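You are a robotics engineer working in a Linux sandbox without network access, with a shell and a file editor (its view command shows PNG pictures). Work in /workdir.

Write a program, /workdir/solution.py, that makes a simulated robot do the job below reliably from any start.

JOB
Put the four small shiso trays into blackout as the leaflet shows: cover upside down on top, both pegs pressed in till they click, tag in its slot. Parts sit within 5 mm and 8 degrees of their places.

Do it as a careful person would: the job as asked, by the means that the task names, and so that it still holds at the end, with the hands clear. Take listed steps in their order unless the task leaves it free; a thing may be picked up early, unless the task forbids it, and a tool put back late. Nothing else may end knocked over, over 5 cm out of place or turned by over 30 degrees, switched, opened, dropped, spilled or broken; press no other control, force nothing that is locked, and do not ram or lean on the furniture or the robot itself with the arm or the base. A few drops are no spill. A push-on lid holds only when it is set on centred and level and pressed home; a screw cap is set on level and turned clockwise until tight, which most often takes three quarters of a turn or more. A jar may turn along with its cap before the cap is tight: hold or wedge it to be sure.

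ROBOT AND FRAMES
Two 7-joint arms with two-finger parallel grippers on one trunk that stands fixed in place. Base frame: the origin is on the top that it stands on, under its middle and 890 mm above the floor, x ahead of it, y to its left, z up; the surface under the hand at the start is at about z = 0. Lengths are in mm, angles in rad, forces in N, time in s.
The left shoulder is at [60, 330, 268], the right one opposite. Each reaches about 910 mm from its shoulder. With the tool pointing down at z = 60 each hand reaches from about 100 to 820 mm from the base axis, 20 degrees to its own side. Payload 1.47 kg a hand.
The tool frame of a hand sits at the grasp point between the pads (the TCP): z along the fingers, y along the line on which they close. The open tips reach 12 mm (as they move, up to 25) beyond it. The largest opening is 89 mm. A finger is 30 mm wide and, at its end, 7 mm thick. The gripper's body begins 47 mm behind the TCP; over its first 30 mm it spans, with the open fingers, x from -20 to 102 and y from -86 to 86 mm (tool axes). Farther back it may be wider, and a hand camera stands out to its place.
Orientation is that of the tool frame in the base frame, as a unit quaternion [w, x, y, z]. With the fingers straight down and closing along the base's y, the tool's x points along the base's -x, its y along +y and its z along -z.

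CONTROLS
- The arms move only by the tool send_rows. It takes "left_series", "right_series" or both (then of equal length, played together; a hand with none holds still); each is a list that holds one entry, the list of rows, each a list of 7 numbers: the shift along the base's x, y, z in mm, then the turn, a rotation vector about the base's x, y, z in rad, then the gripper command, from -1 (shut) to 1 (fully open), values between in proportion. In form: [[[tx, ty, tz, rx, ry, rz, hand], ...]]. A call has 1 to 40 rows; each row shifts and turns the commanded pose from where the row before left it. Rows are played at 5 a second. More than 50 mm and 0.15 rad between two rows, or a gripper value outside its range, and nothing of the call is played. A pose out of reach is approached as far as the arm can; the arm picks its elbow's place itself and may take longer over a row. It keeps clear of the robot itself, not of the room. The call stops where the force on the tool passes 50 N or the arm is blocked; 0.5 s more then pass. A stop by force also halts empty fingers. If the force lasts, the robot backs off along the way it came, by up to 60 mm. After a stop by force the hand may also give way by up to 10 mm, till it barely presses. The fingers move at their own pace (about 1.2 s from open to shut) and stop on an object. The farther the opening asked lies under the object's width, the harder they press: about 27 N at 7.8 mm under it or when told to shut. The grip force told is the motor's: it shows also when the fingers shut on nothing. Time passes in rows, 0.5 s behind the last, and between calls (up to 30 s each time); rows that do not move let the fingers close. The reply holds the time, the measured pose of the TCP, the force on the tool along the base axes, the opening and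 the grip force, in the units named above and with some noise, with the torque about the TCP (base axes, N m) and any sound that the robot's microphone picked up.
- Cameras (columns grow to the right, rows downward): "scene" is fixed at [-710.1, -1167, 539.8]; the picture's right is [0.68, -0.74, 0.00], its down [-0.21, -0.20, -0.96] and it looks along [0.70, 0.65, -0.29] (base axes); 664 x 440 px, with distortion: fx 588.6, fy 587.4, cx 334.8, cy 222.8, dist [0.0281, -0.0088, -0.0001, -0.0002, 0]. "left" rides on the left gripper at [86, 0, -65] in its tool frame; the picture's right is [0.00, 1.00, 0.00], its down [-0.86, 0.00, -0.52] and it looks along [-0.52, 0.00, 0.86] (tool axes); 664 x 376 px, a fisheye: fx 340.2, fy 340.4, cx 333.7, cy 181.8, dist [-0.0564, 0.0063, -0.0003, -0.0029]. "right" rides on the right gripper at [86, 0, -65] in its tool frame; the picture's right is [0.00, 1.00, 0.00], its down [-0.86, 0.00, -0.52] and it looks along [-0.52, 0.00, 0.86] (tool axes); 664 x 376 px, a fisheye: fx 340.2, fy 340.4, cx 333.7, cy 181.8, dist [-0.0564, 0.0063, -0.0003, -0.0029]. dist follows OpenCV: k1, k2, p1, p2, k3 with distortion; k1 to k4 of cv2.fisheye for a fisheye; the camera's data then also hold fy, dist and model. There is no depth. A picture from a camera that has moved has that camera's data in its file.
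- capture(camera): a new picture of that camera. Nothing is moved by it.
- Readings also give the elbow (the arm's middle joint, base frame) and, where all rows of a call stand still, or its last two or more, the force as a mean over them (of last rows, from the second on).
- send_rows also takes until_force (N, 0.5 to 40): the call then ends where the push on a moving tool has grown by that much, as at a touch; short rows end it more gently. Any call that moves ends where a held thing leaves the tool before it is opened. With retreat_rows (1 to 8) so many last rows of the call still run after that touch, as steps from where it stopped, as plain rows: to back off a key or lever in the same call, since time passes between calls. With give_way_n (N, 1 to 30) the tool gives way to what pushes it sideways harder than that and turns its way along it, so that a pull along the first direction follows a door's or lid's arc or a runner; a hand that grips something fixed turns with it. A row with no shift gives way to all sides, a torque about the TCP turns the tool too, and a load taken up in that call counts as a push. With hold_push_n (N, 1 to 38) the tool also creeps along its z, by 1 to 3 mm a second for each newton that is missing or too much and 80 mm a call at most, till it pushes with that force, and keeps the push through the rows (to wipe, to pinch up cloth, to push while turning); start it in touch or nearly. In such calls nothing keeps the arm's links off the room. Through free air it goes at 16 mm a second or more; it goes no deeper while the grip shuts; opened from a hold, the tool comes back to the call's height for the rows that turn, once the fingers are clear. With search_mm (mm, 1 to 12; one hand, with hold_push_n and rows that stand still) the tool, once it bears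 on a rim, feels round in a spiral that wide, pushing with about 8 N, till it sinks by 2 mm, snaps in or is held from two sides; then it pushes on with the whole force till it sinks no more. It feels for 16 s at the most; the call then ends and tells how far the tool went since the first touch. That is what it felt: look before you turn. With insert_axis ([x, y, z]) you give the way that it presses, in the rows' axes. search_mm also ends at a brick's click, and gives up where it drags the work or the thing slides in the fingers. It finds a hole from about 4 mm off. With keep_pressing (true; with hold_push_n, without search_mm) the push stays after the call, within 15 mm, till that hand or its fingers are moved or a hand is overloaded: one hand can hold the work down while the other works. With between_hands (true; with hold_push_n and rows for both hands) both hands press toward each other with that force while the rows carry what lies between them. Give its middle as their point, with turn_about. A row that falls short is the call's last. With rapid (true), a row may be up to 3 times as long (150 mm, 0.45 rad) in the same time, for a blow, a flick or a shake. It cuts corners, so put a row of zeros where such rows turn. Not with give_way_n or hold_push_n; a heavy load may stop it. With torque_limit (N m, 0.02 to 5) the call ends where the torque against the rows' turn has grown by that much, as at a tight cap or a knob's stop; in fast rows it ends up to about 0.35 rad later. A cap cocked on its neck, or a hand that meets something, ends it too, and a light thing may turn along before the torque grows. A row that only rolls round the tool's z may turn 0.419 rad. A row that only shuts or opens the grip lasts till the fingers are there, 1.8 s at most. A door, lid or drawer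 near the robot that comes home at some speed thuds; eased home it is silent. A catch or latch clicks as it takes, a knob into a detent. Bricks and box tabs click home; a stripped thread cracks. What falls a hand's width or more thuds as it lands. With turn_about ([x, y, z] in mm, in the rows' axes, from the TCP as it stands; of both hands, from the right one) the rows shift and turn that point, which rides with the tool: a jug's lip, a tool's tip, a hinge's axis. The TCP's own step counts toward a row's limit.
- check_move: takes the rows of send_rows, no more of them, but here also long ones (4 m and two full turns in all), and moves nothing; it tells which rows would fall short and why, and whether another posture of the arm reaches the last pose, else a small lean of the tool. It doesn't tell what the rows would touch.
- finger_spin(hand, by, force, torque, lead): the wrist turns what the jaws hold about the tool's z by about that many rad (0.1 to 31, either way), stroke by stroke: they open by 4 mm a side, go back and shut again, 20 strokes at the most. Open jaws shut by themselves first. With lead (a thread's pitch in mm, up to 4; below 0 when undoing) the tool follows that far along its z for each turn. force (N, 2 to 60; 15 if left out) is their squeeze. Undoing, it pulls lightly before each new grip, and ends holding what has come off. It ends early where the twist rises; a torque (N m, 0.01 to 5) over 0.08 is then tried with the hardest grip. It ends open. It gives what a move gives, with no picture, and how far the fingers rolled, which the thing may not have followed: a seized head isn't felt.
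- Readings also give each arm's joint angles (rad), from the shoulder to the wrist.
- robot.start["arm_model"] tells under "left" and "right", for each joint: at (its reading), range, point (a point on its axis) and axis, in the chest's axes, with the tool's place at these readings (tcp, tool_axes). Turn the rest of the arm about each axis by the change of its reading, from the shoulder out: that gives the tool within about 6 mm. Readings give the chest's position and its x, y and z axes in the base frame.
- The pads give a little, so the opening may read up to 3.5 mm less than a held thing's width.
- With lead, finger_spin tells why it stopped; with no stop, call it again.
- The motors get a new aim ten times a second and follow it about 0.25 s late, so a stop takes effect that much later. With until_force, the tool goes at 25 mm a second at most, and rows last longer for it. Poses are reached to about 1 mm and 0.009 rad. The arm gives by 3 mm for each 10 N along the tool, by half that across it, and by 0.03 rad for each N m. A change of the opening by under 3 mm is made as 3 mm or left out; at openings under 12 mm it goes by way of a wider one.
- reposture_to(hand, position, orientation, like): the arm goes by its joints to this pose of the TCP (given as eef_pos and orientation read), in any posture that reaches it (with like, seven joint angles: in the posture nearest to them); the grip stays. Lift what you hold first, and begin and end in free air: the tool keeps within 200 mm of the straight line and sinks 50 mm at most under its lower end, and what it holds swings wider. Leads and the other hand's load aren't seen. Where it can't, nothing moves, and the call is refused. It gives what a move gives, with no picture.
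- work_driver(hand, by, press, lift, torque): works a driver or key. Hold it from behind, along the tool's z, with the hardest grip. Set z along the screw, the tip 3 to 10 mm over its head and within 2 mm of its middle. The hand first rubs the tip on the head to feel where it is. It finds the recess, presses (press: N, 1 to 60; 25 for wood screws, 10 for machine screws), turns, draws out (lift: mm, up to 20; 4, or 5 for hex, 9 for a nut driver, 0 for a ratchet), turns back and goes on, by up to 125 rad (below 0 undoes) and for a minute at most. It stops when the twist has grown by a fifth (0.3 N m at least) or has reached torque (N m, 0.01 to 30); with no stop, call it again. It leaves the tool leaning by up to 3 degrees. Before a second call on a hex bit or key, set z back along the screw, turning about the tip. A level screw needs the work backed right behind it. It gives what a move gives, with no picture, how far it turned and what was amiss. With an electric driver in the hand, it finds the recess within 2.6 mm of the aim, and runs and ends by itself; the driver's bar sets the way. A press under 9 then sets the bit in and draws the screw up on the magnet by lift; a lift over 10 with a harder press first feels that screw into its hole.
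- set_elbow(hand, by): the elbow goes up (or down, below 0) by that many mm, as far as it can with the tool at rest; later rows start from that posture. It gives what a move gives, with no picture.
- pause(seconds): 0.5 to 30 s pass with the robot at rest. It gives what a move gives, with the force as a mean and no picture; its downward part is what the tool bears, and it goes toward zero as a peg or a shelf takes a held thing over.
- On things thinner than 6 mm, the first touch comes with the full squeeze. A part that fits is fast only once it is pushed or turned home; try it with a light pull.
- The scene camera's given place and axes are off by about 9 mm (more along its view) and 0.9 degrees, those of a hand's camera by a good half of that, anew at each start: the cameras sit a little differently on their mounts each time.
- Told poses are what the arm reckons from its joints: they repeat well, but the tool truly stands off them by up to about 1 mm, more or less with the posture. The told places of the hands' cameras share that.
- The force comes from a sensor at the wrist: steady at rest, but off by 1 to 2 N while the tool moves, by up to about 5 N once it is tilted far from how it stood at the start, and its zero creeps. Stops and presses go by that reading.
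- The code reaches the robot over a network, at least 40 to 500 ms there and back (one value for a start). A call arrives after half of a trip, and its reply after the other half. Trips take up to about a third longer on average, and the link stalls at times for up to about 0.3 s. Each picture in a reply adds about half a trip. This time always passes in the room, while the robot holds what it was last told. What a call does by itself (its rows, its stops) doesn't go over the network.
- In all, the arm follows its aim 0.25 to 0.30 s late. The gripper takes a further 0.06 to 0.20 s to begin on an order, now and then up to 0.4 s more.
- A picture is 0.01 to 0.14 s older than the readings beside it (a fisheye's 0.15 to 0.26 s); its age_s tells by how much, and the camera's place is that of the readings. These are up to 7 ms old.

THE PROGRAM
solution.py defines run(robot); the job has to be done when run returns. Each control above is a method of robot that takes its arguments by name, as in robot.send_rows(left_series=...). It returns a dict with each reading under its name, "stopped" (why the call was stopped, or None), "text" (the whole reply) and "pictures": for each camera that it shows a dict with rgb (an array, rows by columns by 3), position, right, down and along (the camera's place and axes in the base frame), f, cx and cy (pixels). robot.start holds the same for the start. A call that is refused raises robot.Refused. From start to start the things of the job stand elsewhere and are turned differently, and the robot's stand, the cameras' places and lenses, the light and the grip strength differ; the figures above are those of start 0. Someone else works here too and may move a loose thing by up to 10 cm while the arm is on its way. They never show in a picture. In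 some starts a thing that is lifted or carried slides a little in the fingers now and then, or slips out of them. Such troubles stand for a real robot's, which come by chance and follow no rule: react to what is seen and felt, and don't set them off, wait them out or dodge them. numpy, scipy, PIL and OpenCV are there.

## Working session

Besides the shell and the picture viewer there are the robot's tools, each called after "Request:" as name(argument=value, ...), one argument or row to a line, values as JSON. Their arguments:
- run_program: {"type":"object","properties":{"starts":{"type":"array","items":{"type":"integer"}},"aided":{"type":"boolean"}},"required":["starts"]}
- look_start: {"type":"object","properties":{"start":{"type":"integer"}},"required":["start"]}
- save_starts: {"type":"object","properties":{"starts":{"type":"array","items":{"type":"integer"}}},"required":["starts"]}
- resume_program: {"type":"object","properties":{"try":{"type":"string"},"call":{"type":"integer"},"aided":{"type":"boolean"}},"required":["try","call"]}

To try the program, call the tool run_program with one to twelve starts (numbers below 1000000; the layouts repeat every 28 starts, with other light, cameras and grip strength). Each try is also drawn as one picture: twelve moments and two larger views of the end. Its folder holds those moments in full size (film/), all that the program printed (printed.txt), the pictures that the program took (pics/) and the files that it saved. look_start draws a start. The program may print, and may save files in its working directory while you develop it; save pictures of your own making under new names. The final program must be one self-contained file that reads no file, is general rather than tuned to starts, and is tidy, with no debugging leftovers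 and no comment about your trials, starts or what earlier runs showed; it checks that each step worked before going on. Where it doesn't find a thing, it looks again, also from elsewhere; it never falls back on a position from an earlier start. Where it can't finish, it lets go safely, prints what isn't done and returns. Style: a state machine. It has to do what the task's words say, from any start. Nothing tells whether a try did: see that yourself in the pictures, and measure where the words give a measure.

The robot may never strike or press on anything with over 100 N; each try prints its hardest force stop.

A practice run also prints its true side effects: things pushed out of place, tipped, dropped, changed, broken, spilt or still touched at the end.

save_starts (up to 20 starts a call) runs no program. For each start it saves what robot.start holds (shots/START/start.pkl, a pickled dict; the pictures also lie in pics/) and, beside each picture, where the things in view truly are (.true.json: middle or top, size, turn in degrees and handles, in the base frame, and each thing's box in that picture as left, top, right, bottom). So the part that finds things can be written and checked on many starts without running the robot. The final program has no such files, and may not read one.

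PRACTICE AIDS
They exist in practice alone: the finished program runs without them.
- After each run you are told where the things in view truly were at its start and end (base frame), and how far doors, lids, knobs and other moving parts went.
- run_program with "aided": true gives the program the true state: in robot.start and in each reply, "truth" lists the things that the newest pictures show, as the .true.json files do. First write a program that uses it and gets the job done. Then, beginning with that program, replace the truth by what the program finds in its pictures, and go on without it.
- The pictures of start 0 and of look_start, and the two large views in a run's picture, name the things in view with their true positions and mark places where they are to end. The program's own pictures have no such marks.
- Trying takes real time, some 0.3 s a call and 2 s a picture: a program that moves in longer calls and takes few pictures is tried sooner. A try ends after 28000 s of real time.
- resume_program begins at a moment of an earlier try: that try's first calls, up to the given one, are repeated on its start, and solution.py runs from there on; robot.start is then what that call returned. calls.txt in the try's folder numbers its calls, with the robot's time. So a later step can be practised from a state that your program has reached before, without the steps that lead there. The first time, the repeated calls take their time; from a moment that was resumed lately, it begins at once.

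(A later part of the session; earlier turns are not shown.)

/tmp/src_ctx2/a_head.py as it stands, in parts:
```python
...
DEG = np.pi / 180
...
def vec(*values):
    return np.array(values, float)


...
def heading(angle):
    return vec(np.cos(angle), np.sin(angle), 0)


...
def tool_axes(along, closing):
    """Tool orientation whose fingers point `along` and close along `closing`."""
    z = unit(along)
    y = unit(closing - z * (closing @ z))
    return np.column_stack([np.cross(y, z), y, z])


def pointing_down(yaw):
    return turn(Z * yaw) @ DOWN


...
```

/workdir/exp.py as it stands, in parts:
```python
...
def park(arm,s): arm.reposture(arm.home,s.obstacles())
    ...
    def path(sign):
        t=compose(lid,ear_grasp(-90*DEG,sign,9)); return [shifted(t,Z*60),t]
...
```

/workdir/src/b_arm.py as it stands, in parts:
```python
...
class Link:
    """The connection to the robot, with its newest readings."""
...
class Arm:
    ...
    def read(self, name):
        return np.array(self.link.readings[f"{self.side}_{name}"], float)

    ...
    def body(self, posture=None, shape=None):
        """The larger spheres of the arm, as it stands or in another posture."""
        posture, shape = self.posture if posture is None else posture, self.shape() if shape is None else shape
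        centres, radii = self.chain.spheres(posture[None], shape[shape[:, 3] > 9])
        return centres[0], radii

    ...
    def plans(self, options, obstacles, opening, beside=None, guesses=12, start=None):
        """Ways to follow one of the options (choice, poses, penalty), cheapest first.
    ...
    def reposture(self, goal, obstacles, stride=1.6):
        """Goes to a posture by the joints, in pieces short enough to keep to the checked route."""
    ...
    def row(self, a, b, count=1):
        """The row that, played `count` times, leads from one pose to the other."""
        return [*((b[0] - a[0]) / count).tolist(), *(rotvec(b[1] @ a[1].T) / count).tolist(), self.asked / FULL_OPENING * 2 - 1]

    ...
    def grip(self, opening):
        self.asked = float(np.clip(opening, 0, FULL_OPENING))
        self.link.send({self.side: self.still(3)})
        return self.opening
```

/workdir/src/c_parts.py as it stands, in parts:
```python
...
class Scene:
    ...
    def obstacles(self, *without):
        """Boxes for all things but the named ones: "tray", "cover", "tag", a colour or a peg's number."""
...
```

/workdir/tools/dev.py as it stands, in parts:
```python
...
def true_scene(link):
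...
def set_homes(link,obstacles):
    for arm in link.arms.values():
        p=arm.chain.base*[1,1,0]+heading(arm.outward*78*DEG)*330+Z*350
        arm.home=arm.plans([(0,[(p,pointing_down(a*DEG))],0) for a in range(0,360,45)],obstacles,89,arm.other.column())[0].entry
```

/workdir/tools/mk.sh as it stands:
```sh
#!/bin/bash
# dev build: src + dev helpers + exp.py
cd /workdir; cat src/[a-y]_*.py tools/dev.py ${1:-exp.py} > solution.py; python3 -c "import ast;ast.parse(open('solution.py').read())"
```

```bash
cd /workdir; grep -v "joints allow a turn about the tool's z of: \[[-0-9., ]*\]\"\]$" runs/023*/printed.txt | sed 's/stopped in row \([0-9]*\).*as the tool got/STOP\1/' | cut -c1-220; grep -i "click\|sound" runs/023*/printed.txt
```

```text
down False right 217.5 [340.0, -319.9, 67.1] None F [-0.2, -0.1, -0.1] M [0.01, -0.03, -0.02] w 45.9 0.1 q [-0.02, -0.32, 0.07, 2.9, 0.04, 0.56, 1.58] []
squeeze right 219.4 [340.1, -320.0, 67.0] None F [1.5, -0.4, -0.1] M [-0.03, -0.03, 0.0] w 25.9 28.1 q [-0.02, -0.32, 0.07, 2.9, 0.04, 0.56, 1.58] []
   TRUE square cover tray [340.0, -181.0, 68.0] -90.0 180 [48.0, 88.0]
   TRUE square watering tray [331.0, -180.0, 28.0] -90.0 0 [8.0, 48.0]
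down False right 235.3 [340.8, -40.2, 66.3] None F [-0.1, 0.1, -0.2] M [-0.01, -0.01, -0.01] w 45.6 0.0 q [0.26, 0.09, 0.54, 2.48, -0.09, 0.59, 2.44] []
squeeze right 237.3 [340.6, -40.2, 66.4] None F [-1.0, -0.1, -0.1] M [-0.03, -0.05, -0.07] w 25.9 27.3 q [0.26, 0.09, 0.54, 2.48, -0.09, 0.59, 2.44] []
   TRUE square cover tray [340.0, -181.0, 68.0] -90.0 180 [48.0, 88.0]
   TRUE square watering tray [331.0, -180.0, 28.0] -90.0 0 [8.0, 48.0]
right (1.0471975511965976, 0.0, -1, 0.0)
grip right 256.9 [190.8, 112.9, 59.1] None F [0.3, -0.1, 0.3] M [0.02, 0.05, -0.01] w 17.6 27.6 q [0.94, 0.27, 0.34, 2.26, -0.15, 0.63, 1.91] []
   TRUE rim peg [340.0, -314.0, 125.0] -150.0 0 [107.0, 143.0]
   TRUE rim peg [187.0, 55.0, 29.0] -90.0 0 [11.0, 47.0]
press 9 True [0.6  0.4  5.03] right 273.8 [340.6, -317.6, 89.2] STOP16 F [0.2, 0.1, 1.3] M [0.02, 0.01, -0.01] w 17.6 28.0 q [0.25, -0.41, -0.23, 2.88, -0.15, 0.68, 1.73] []
press 12 True [0.7  0.   3.23] right 275.6 [340.7, -318.0, 87.4] STOP6 F [-0.2, 0.2, -0.8] M [-0.05, -0.03, -0.01] w 17.6 27.9 q [0.25, -0.4, -0.23, 2.88, -0.14, 0.67, 1.72] []
EXTRA ["right joints allow a turn about the tool's z of: [2.269, -5.411]", 'heard: snap']
press 14 True [ 0.5   0.4  -0.27] right 277.8 [340.5, -317.6, 83.9] STOP7 F [-0.5, -0.1, 0.7] M [0.01, -0.01, 0.0] w 17.6 28.0 q [0.25, -0.39, -0.23, 2.88, -0.14, 0.65, 1.71] []
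   TRUE rim peg [340.0, -314.0, 54.0] -150.0 1 [36.0, 72.0]
   TRUE rim peg [187.0, 55.0, 29.0] -90.0 0 [11.0, 47.0]
   TRUE square cover tray [340.0, -181.0, 68.0] -90.0 180 [48.0, 88.0]
   TRUE square watering tray [331.0, -180.0, 28.0] -90.0 0 [8.0, 48.0]
pull True [ 0.5   0.4  -0.27] right 280.7 [340.5, -317.6, 83.9] STOP2 F [-0.2, 0.0, 0.4] M [0.0, -0.02, 0.0] w 17.6 28.5 q [0.24, -0.39, -0.23, 2.88, -0.14, 0.65, 1.71] []
   TRUE rim peg [340.0, -314.0, 54.0] -150.0 1 [36.0, 72.0]
   TRUE rim peg [187.0, 55.0, 29.0] -90.0 0 [11.0, 47.0]
   TRUE square cover tray [340.0, -181.0, 68.0] -90.0 180 [48.0, 88.0]
   TRUE square watering tray [331.0, -180.0, 28.0] -90.0 0 [8.0, 48.0]
press again True [ 0.4   0.4  -0.27] right 284.1 [340.4, -317.6, 83.9] STOP5 F [-0.1, -0.1, 1.0] M [0.03, 0.01, -0.01] w 17.6 27.1 q [0.24, -0.39, -0.23, 2.88, -0.14, 0.65, 1.71] []
   TRUE rim peg [340.0, -314.0, 54.0] -150.0 1 [36.0, 72.0]
   TRUE rim peg [187.0, 55.0, 29.0] -90.0 0 [11.0, 47.0]
   TRUE square cover tray [340.0, -181.0, 68.0] -90.0 180 [48.0, 88.0]
   TRUE square watering tray [331.0, -180.0, 28.0] -90.0 0 [8.0, 48.0]
right (1.0471975511965976, 0.0, -1, 0.0)
grip right 304.4 [189.7, 53.4, 58.9] None F [0.5, 0.1, 0.8] M [0.0, 0.05, -0.01] w 17.6 27.8 q [1.07, 0.1, 0.17, 2.48, -0.02, 0.56, 1.78] []
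   TRUE rim peg [339.0, -45.0, 125.0] 30.0 0 [107.0, 143.0]
press 15 True [0.9  1.7  4.53] right 322.9 [340.9, -40.3, 88.7] STOP20 F [-0.1, 2.1, 1.7] M [0.09, 0.08, -0.01] w 17.6 28.0 q [0.96, 0.01, -0.16, 2.48, 0.01, 0.64, -0.79] []
   TRUE rim peg [340.0, -45.0, 60.0] 29.0 5 [41.0, 79.0]
   TRUE square cover tray [340.0, -179.0, 68.0] -90.0 180 [48.0, 88.0]
   TRUE square watering tray [331.0, -180.0, 28.0] -90.0 0 [8.0, 48.0]
pull True [ 0.8  -0.2   6.03] right 326.1 [340.8, -42.2, 90.2] STOP4 F [0.7, 0.9, 1.3] M [-0.02, 0.03, -0.01] w 17.6 27.8 q [0.96, 0.01, -0.16, 2.48, 0.01, 0.65, -0.78] []
   TRUE rim peg [340.0, -45.0, 61.0] 29.0 3 [43.0, 80.0]
   TRUE square cover tray [340.0, -179.0, 68.0] -90.0 180 [48.0, 88.0]
   TRUE square watering tray [331.0, -180.0, 28.0] -90.0 0 [8.0, 48.0]
press again True [0.7  1.   4.33] right 330.0 [340.7, -41.0, 88.5] STOP7 F [0.2, 2.2, 1.9] M [0.1, 0.07, 0.0] w 17.3 27.5 q [0.96, 0.01, -0.16, 2.48, 0.01, 0.64, -0.78] []
   TRUE rim peg [340.0, -46.0, 61.0] 28.0 2 [42.0, 79.0]
   TRUE square cover tray [340.0, -179.0, 68.0] -90.0 180 [48.0, 88.0]
   TRUE square watering tray [331.0, -180.0, 28.0] -90.0 0 [8.0, 48.0]
right (0.0, 1, 3.141592653589793, 0)
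grip right 353.5 [187.0, 200.3, 72.0] None F [1.4, -0.2, 0.5] M [0.01, 0.08, -0.02] w 2.7 24.3 q [1.26, 0.45, 0.08, 1.92, -0.04, 0.77, 2.94] []
Traceback (most recent call last):
  File "solution.py", line 933, in run
    peg(link,s,P,0,1); peg(link,s,P,1,-1); tag(link,s,P)
                                           ~~~^^^^^^^^^^
  File "solution.py", line 918, in tag
    a.move(path[2],step=15); a.move(*path[3:5]); snap(link,a.side,'t1'); tshow(link,'crop tag')
    ~~~~~~^^^^^^^^^^^^^^^^^
  File "solution.py", line 463, in move
    miss = self.check_arrival(poses[-1])
  File "solution.py", line 457, in check_arrival
    raise Unreachable(f"the {self.side} hand fell short by {miss[0]:.0f} mm")
<run_path>.Unreachable: the right hand fell short by 31 mm
```

View /workdir/runs/023_start3/film.png

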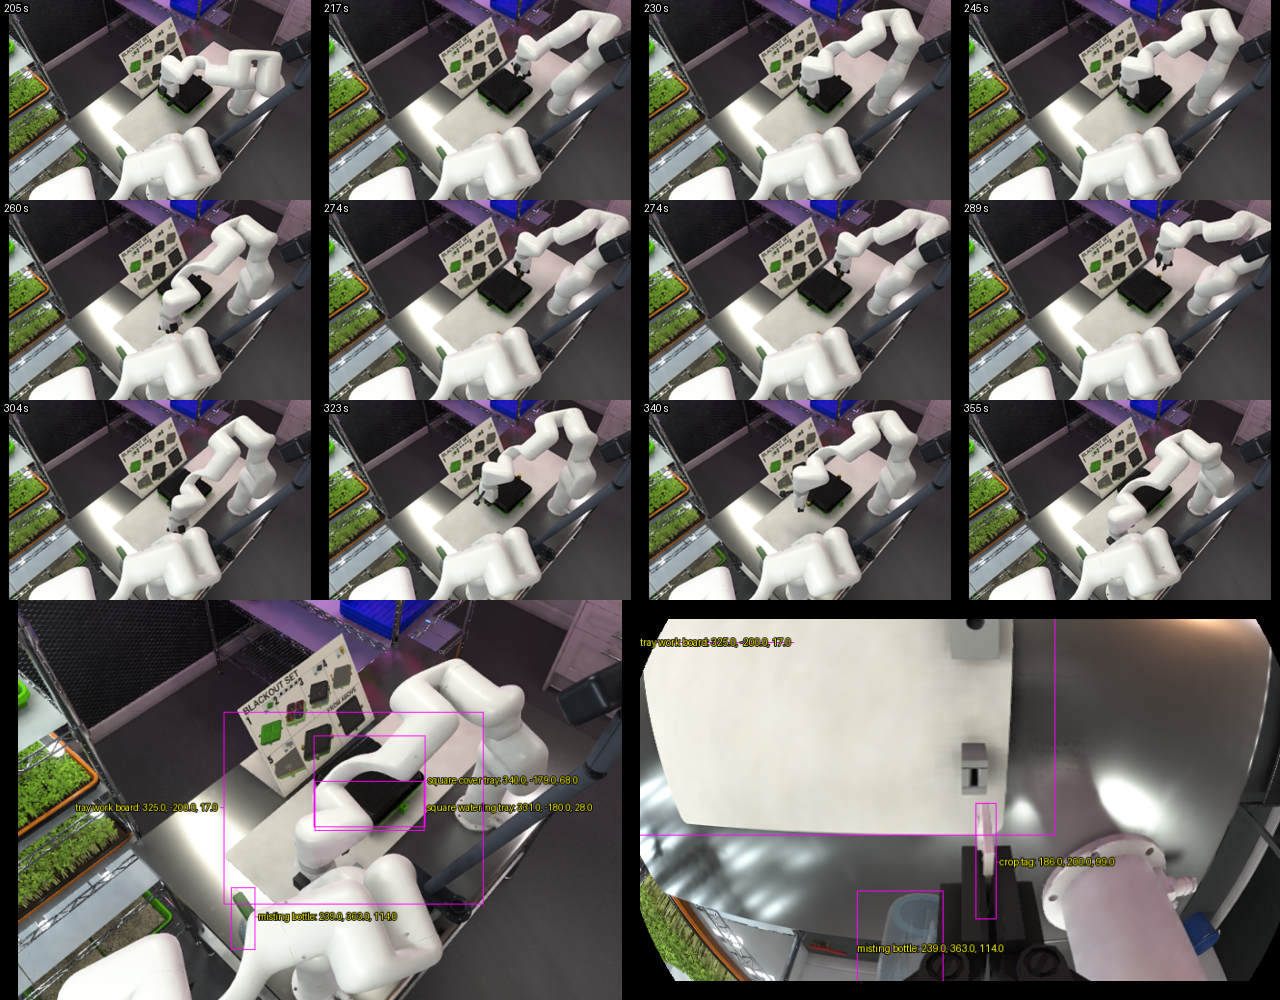

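```bash
cd /workdir
cat > /tmp/e9.py <<'E'
def run(robot):
    link=Link(robot); s=true_scene(link); obs=s.obstacles(); set_homes(link,obs)
    L,R=link.arms['left'],link.arms['right']
    for a in (L,R): park(a,s)
    out=[]
    def probe(a,poses):
        rows=[a.row(p,q) for p,q in zip([a.pose,*poses],poses)]
        r=robot.check_move(**{a.side+'_series':[rows]})
        return r
    first=True
    for lj in (None,0.0,0.8,1.6):
        if lj is not None:
            q=np.array([lj,-.35,0,2.1,0,1.35,0]); 
            if lj==0: q=np.array([0.5,-.35,0,2.1,0,1.35,0])
            if lj==0.8: q=np.array([1.3,-.35,0,2.1,0,1.35,0])
            if lj==1.6: q=np.array([2.1,-.35,0,2.1,0,1.35,0])
            L.reposture(q,obs)
        for yaw in (0,90,-90):
            p=R.plans([(0,[(vec(330,0,300),pointing_down(yaw*DEG))],0)],obs,89,L.body(),guesses=40)[0]
            R.reposture(p.entry,obs); R.grip(20)
            for z in (60,130,220):
                for b in (-10,-45,-75):
                    st=L.chain.base*[1,1,0]+heading(b*DEG)*300+Z*z; en=L.chain.base*[1,1,0]+heading(b*DEG)*60+Z*z
                    poses=[(st,p.path[0][1]),(en,p.path[0][1])]
                    r=probe(R,poses)
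                    if first: print(r.keys(),r['text']); first=False
                    out.append(dict(kind='other',ql=L.posture,qr=R.posture,poses=poses,start=R.pose,text=r['text'],w=R.opening))
            R.grip(89)
    park(R,s)
    for tilt,az in ((0,0),(25,0),(45,0),(40,-90),(60,-90)):
      for sg in (1,-1):
        along=-Z*np.cos(tilt*DEG)-heading(az*DEG)*np.sin(tilt*DEG); rot=tool_axes(along,heading(az*DEG+90*DEG)*sg)
        ps=L.plans([(0,[(vec(330,250,200),rot)],0)],obs,89,R.body(),guesses=60)
        if not ps: continue
        L.reposture(ps[0].entry,obs); L.grip(20)
        for z in (70,130):
            for b in (0,-30,-60):
                st=L.chain.base*[1,1,0]+heading(b*DEG)*280+Z*z; en=L.chain.base*[1,1,0]+heading(b*DEG)*60+Z*z
                poses=[(st,rot),(en,rot)]
                r=probe(L,poses); out.append(dict(kind='self',ql=L.posture,qr=R.posture,poses=poses,start=L.pose,text=r['text'],w=L.opening,tilt=(tilt,az,sg)))
        L.grip(89)
    pickle.dump(out,open('probe.pkl','wb'))
E
cat tools/exp_base.py /tmp/e9.py > exp.py; tools/mk.sh
```

```text
(no output)
```

Request:
run_program(
  starts=[3],
  aided=true,
)

```text
start 3: the program crashed; ended at 78 s after 71 calls; force stops 0; side effects: none; picture: runs/024_start3/film.png
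truly, at the start (base frame, mm): square watering tray middle [331.0, -180.0, 28.0], turned -90.0 degrees; small shiso tray middle [285.0, 215.0, 40.0], turned -76.0 degrees; small shiso tray middle [423.0, 55.0, 40.0], turned 0.0 degrees; small shiso tray middle [285.0, 55.0, 40.0], turned 91.0 degrees; small shiso tray middle [463.0, 320.0, 32.0], turned -106.0 degrees; square cover tray middle [276.0, -580.0, 28.0], turned 89.0 degrees; crop tag middle [187.0, 200.0, 37.0], turned -90.0 degrees; rim peg middle [187.0, 115.0, 29.0], turned -90.0 degrees; rim peg middle [187.0, 55.0, 29.0], turned -90.0 degrees; misting bottle trigger middle [269.0, 358.0, 184.0], turned to -0.0 degrees (shut 0.0, open 20.0); misting bottle middle [239.0, 363.0, 114.0], turned 170.0 degrees; tray work board middle [325.0, -200.0, 17.0], turned -90.0 degrees; blackout leaflet middle [600.0, -198.0, 133.0], turned -89.0 degrees
truly, at the end (base frame, mm): square watering tray middle [331.0, -180.0, 28.0], turned -90.0 degrees; small shiso tray middle [285.0, 215.0, 40.0], turned -76.0 degrees; small shiso tray middle [423.0, 55.0, 40.0], turned 0.0 degrees; small shiso tray middle [285.0, 55.0, 40.0], turned 91.0 degrees; small shiso tray middle [463.0, 320.0, 32.0], turned -106.0 degrees; square cover tray middle [276.0, -580.0, 28.0], turned 89.0 degrees; crop tag middle [187.0, 200.0, 37.0], turned -90.0 degrees; rim peg middle [187.0, 115.0, 29.0], turned -90.0 degrees; rim peg middle [187.0, 55.0, 29.0], turned -90.0 degrees; misting bottle trigger middle [269.0, 358.0, 184.0], turned to -0.0 degrees (shut 0.0, open 20.0); tray work board middle [325.0, -200.0, 17.0], turned -90.0 degrees; misting bottle middle [239.0, 363.0, 114.0], turned 170.0 degrees; blackout leaflet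 middle [600.0, -198.0, 133.0], turned -89.0 degrees
truly, parts that move: misting bottle trigger turns from 0 (shut) to 20 (open) degrees: -0 at the start, -0 to -0 on the way, -0 at the end
dict_keys(['stopped', 'text', 'right hand would fall short', 'truth', 'pictures']) right hand would fall short: row 2 (row 2: the arm would meet the robot's body; short by 122.0 mm and 0.0 rad; no clear posture reaches the last pose from here)
Traceback (most recent call last):
  File "solution.py", line 910, in run
    p=R.plans([(0,[(vec(330,0,300),pointing_down(yaw*DEG))],0)],obs,89,L.body(),guesses=40)[0]
      ~~~~~~~~~~~~~~~~~~~~~~~~~~~~~~~~~~~~~~~~~~~~~~~~~~~~~~~~~~~~~~~~~~~~~~~~~~~~~~~~~~~~~^^^
IndexError: list index out of range
```

```bash
cd /workdir; python3 - <<'E'
s=open('/tmp/e9.py').read()
s=s.replace("p=R.plans([(0,[(vec(330,0,300),pointing_down(yaw*DEG))],0)],obs,89,L.body(),guesses=40)[0]","ps=R.plans([(0,[(vec(330,-100,300),pointing_down(yaw*DEG))],0)],obs,89,L.body(),guesses=40)\n            if not ps: continue\n            p=ps[0]")
s=s.replace("            R.grip(89)\n    park","            R.grip(89); park(R,s)\n    park")
s=s.replace("    pickle.dump(out,open('probe.pkl','wb'))","        pickle.dump(out,open('probe.pkl','wb'))")
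open('/tmp/e9.py','w').write(s)
E
cat tools/exp_base.py /tmp/e9.py > exp.py; tools/mk.sh
```

```text
(no output)
```

Request:
run_program(
  starts=[3],
  aided=true,
)

```text
start 3: the program crashed; ended at 183 s after 144 calls; force stops 0; side effects: none; picture: runs/025_start3/film.png
truly, at the start (base frame, mm): square watering tray middle [331.0, -180.0, 28.0], turned -90.0 degrees; small shiso tray middle [285.0, 215.0, 40.0], turned -76.0 degrees; small shiso tray middle [423.0, 55.0, 40.0], turned 0.0 degrees; small shiso tray middle [285.0, 55.0, 40.0], turned 91.0 degrees; small shiso tray middle [463.0, 320.0, 32.0], turned -106.0 degrees; square cover tray middle [276.0, -580.0, 28.0], turned 89.0 degrees; crop tag middle [187.0, 200.0, 37.0], turned -90.0 degrees; rim peg middle [187.0, 115.0, 29.0], turned -90.0 degrees; rim peg middle [187.0, 55.0, 29.0], turned -90.0 degrees; misting bottle trigger middle [269.0, 358.0, 184.0], turned to -0.0 degrees (shut 0.0, open 20.0); misting bottle middle [239.0, 363.0, 114.0], turned 170.0 degrees; tray work board middle [325.0, -200.0, 17.0], turned -90.0 degrees; blackout leaflet middle [600.0, -198.0, 133.0], turned -89.0 degrees
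truly, at the end (base frame, mm): square watering tray middle [331.0, -180.0, 28.0], turned -90.0 degrees; small shiso tray middle [285.0, 215.0, 40.0], turned -76.0 degrees; small shiso tray middle [423.0, 55.0, 40.0], turned 0.0 degrees; small shiso tray middle [285.0, 55.0, 40.0], turned 91.0 degrees; small shiso tray middle [463.0, 320.0, 32.0], turned -106.0 degrees; square cover tray middle [276.0, -580.0, 28.0], turned 89.0 degrees; crop tag middle [187.0, 200.0, 37.0], turned -90.0 degrees; rim peg middle [187.0, 115.0, 29.0], turned -90.0 degrees; rim peg middle [187.0, 55.0, 29.0], turned -90.0 degrees; tray work board middle [325.0, -200.0, 17.0], turned -90.0 degrees; misting bottle trigger middle [269.0, 358.0, 184.0], turned to -0.0 degrees (shut 0.0, open 20.0)
truly, parts that move: misting bottle trigger turns from 0 (shut) to 20 (open) degrees: -0 at the start, -0 to -0 on the way, -0 at the end
dict_keys(['stopped', 'text', 'right hand would fall short', 'truth', 'pictures']) right hand would fall short: row 2 (row 2: the arm would meet the robot's body; short by 122.0 mm and 0.0 rad; no clear posture reaches the last pose from here)
Traceback (most recent call last):
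  File "solution.py", line 908, in run
    L.reposture(q,obs)
    ~~~~~~~~~~~^^^^^^^
  File "solution.py", line 435, in reposture
    stopped = self.link.call("reposture_to", hand=self.side, position=position.tolist(),
              ~~~~~~~~~~~~~~^^^^^^^^^^^^^^^^^^^^^^^^^^^^^^^^^^^^^^^^^^^^^^^^^^^^^^^^^^^^
  File "solution.py", line 254, in call
    raise Unreachable(str(refusal)) from None
<run_path>.Unreachable: it found no way there; nothing moved
```

```bash
cd /workdir; sed -i 's/for lj in (None,0.0,0.8,1.6):/for lj in (None,0.0,0.8):/' /tmp/e9.py; sed -i 's/^    park(R,s)$/    park(R,s); pickle.dump(out,open("probe.pkl","wb"))/' /tmp/e9.py; sed -i 's/        L.reposture(ps\[0\].entry,obs); L.grip(20)/        try: L.reposture(ps[0].entry,obs); L.grip(20)\n        except Trouble as e: print(tilt,az,sg,e); continue/' /tmp/e9.py; cat tools/exp_base.py /tmp/e9.py > exp.py; tools/mk.sh
```

```text
(no output)
```

Request:
run_program(
  starts=[3],
  aided=true,
)

```text
start 3: the program ran to its end; ended at 301 s after 244 calls; force stops 0; side effects: none; picture: runs/026_start3/film.png
truly, at the start (base frame, mm): square watering tray middle [331.0, -180.0, 28.0], turned -90.0 degrees; small shiso tray middle [285.0, 215.0, 40.0], turned -76.0 degrees; small shiso tray middle [423.0, 55.0, 40.0], turned 0.0 degrees; small shiso tray middle [285.0, 55.0, 40.0], turned 91.0 degrees; small shiso tray middle [463.0, 320.0, 32.0], turned -106.0 degrees; square cover tray middle [276.0, -580.0, 28.0], turned 89.0 degrees; crop tag middle [187.0, 200.0, 37.0], turned -90.0 degrees; rim peg middle [187.0, 115.0, 29.0], turned -90.0 degrees; rim peg middle [187.0, 55.0, 29.0], turned -90.0 degrees; misting bottle trigger middle [269.0, 358.0, 184.0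], turned to -0.0 degrees (shut 0.0, open 20.0); misting bottle middle [239.0, 363.0, 114.0], turned 170.0 degrees; tray work board middle [325.0, -200.0, 17.0], turned -90.0 degrees; blackout leaflet middle [600.0, -198.0, 133.0], turned -89.0 degrees
truly, at the end (base frame, mm): square watering tray middle [331.0, -180.0, 28.0], turned -90.0 degrees; small shiso tray middle [285.0, 215.0, 40.0], turned -76.0 degrees; small shiso tray middle [423.0, 55.0, 40.0], turned 0.0 degrees; small shiso tray middle [285.0, 55.0, 40.0], turned 91.0 degrees; small shiso tray middle [463.0, 320.0, 32.0], turned -106.0 degrees; square cover tray middle [276.0, -580.0, 28.0], turned 89.0 degrees; crop tag middle [187.0, 200.0, 37.0], turned -90.0 degrees; rim peg middle [187.0, 115.0, 29.0], turned -90.0 degrees; rim peg middle [187.0, 55.0, 29.0], turned -90.0 degrees; misting bottle trigger middle [269.0, 358.0, 184.0], turned to -0.0 degrees (shut 0.0, open 20.0); misting bottle middle [239.0, 363.0, 114.0], turned 170.0 degrees
truly, parts that move: misting bottle trigger turns from 0 (shut) to 20 (open) degrees: -0 at the start, -0 to -0 on the way, -0 at the end
dict_keys(['stopped', 'text', 'right hand would fall short', 'truth', 'pictures']) right hand would fall short: row 2 (row 2: the arm would meet the robot's body; short by 122.0 mm and 0.0 rad; no clear posture reaches the last pose from here)
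```

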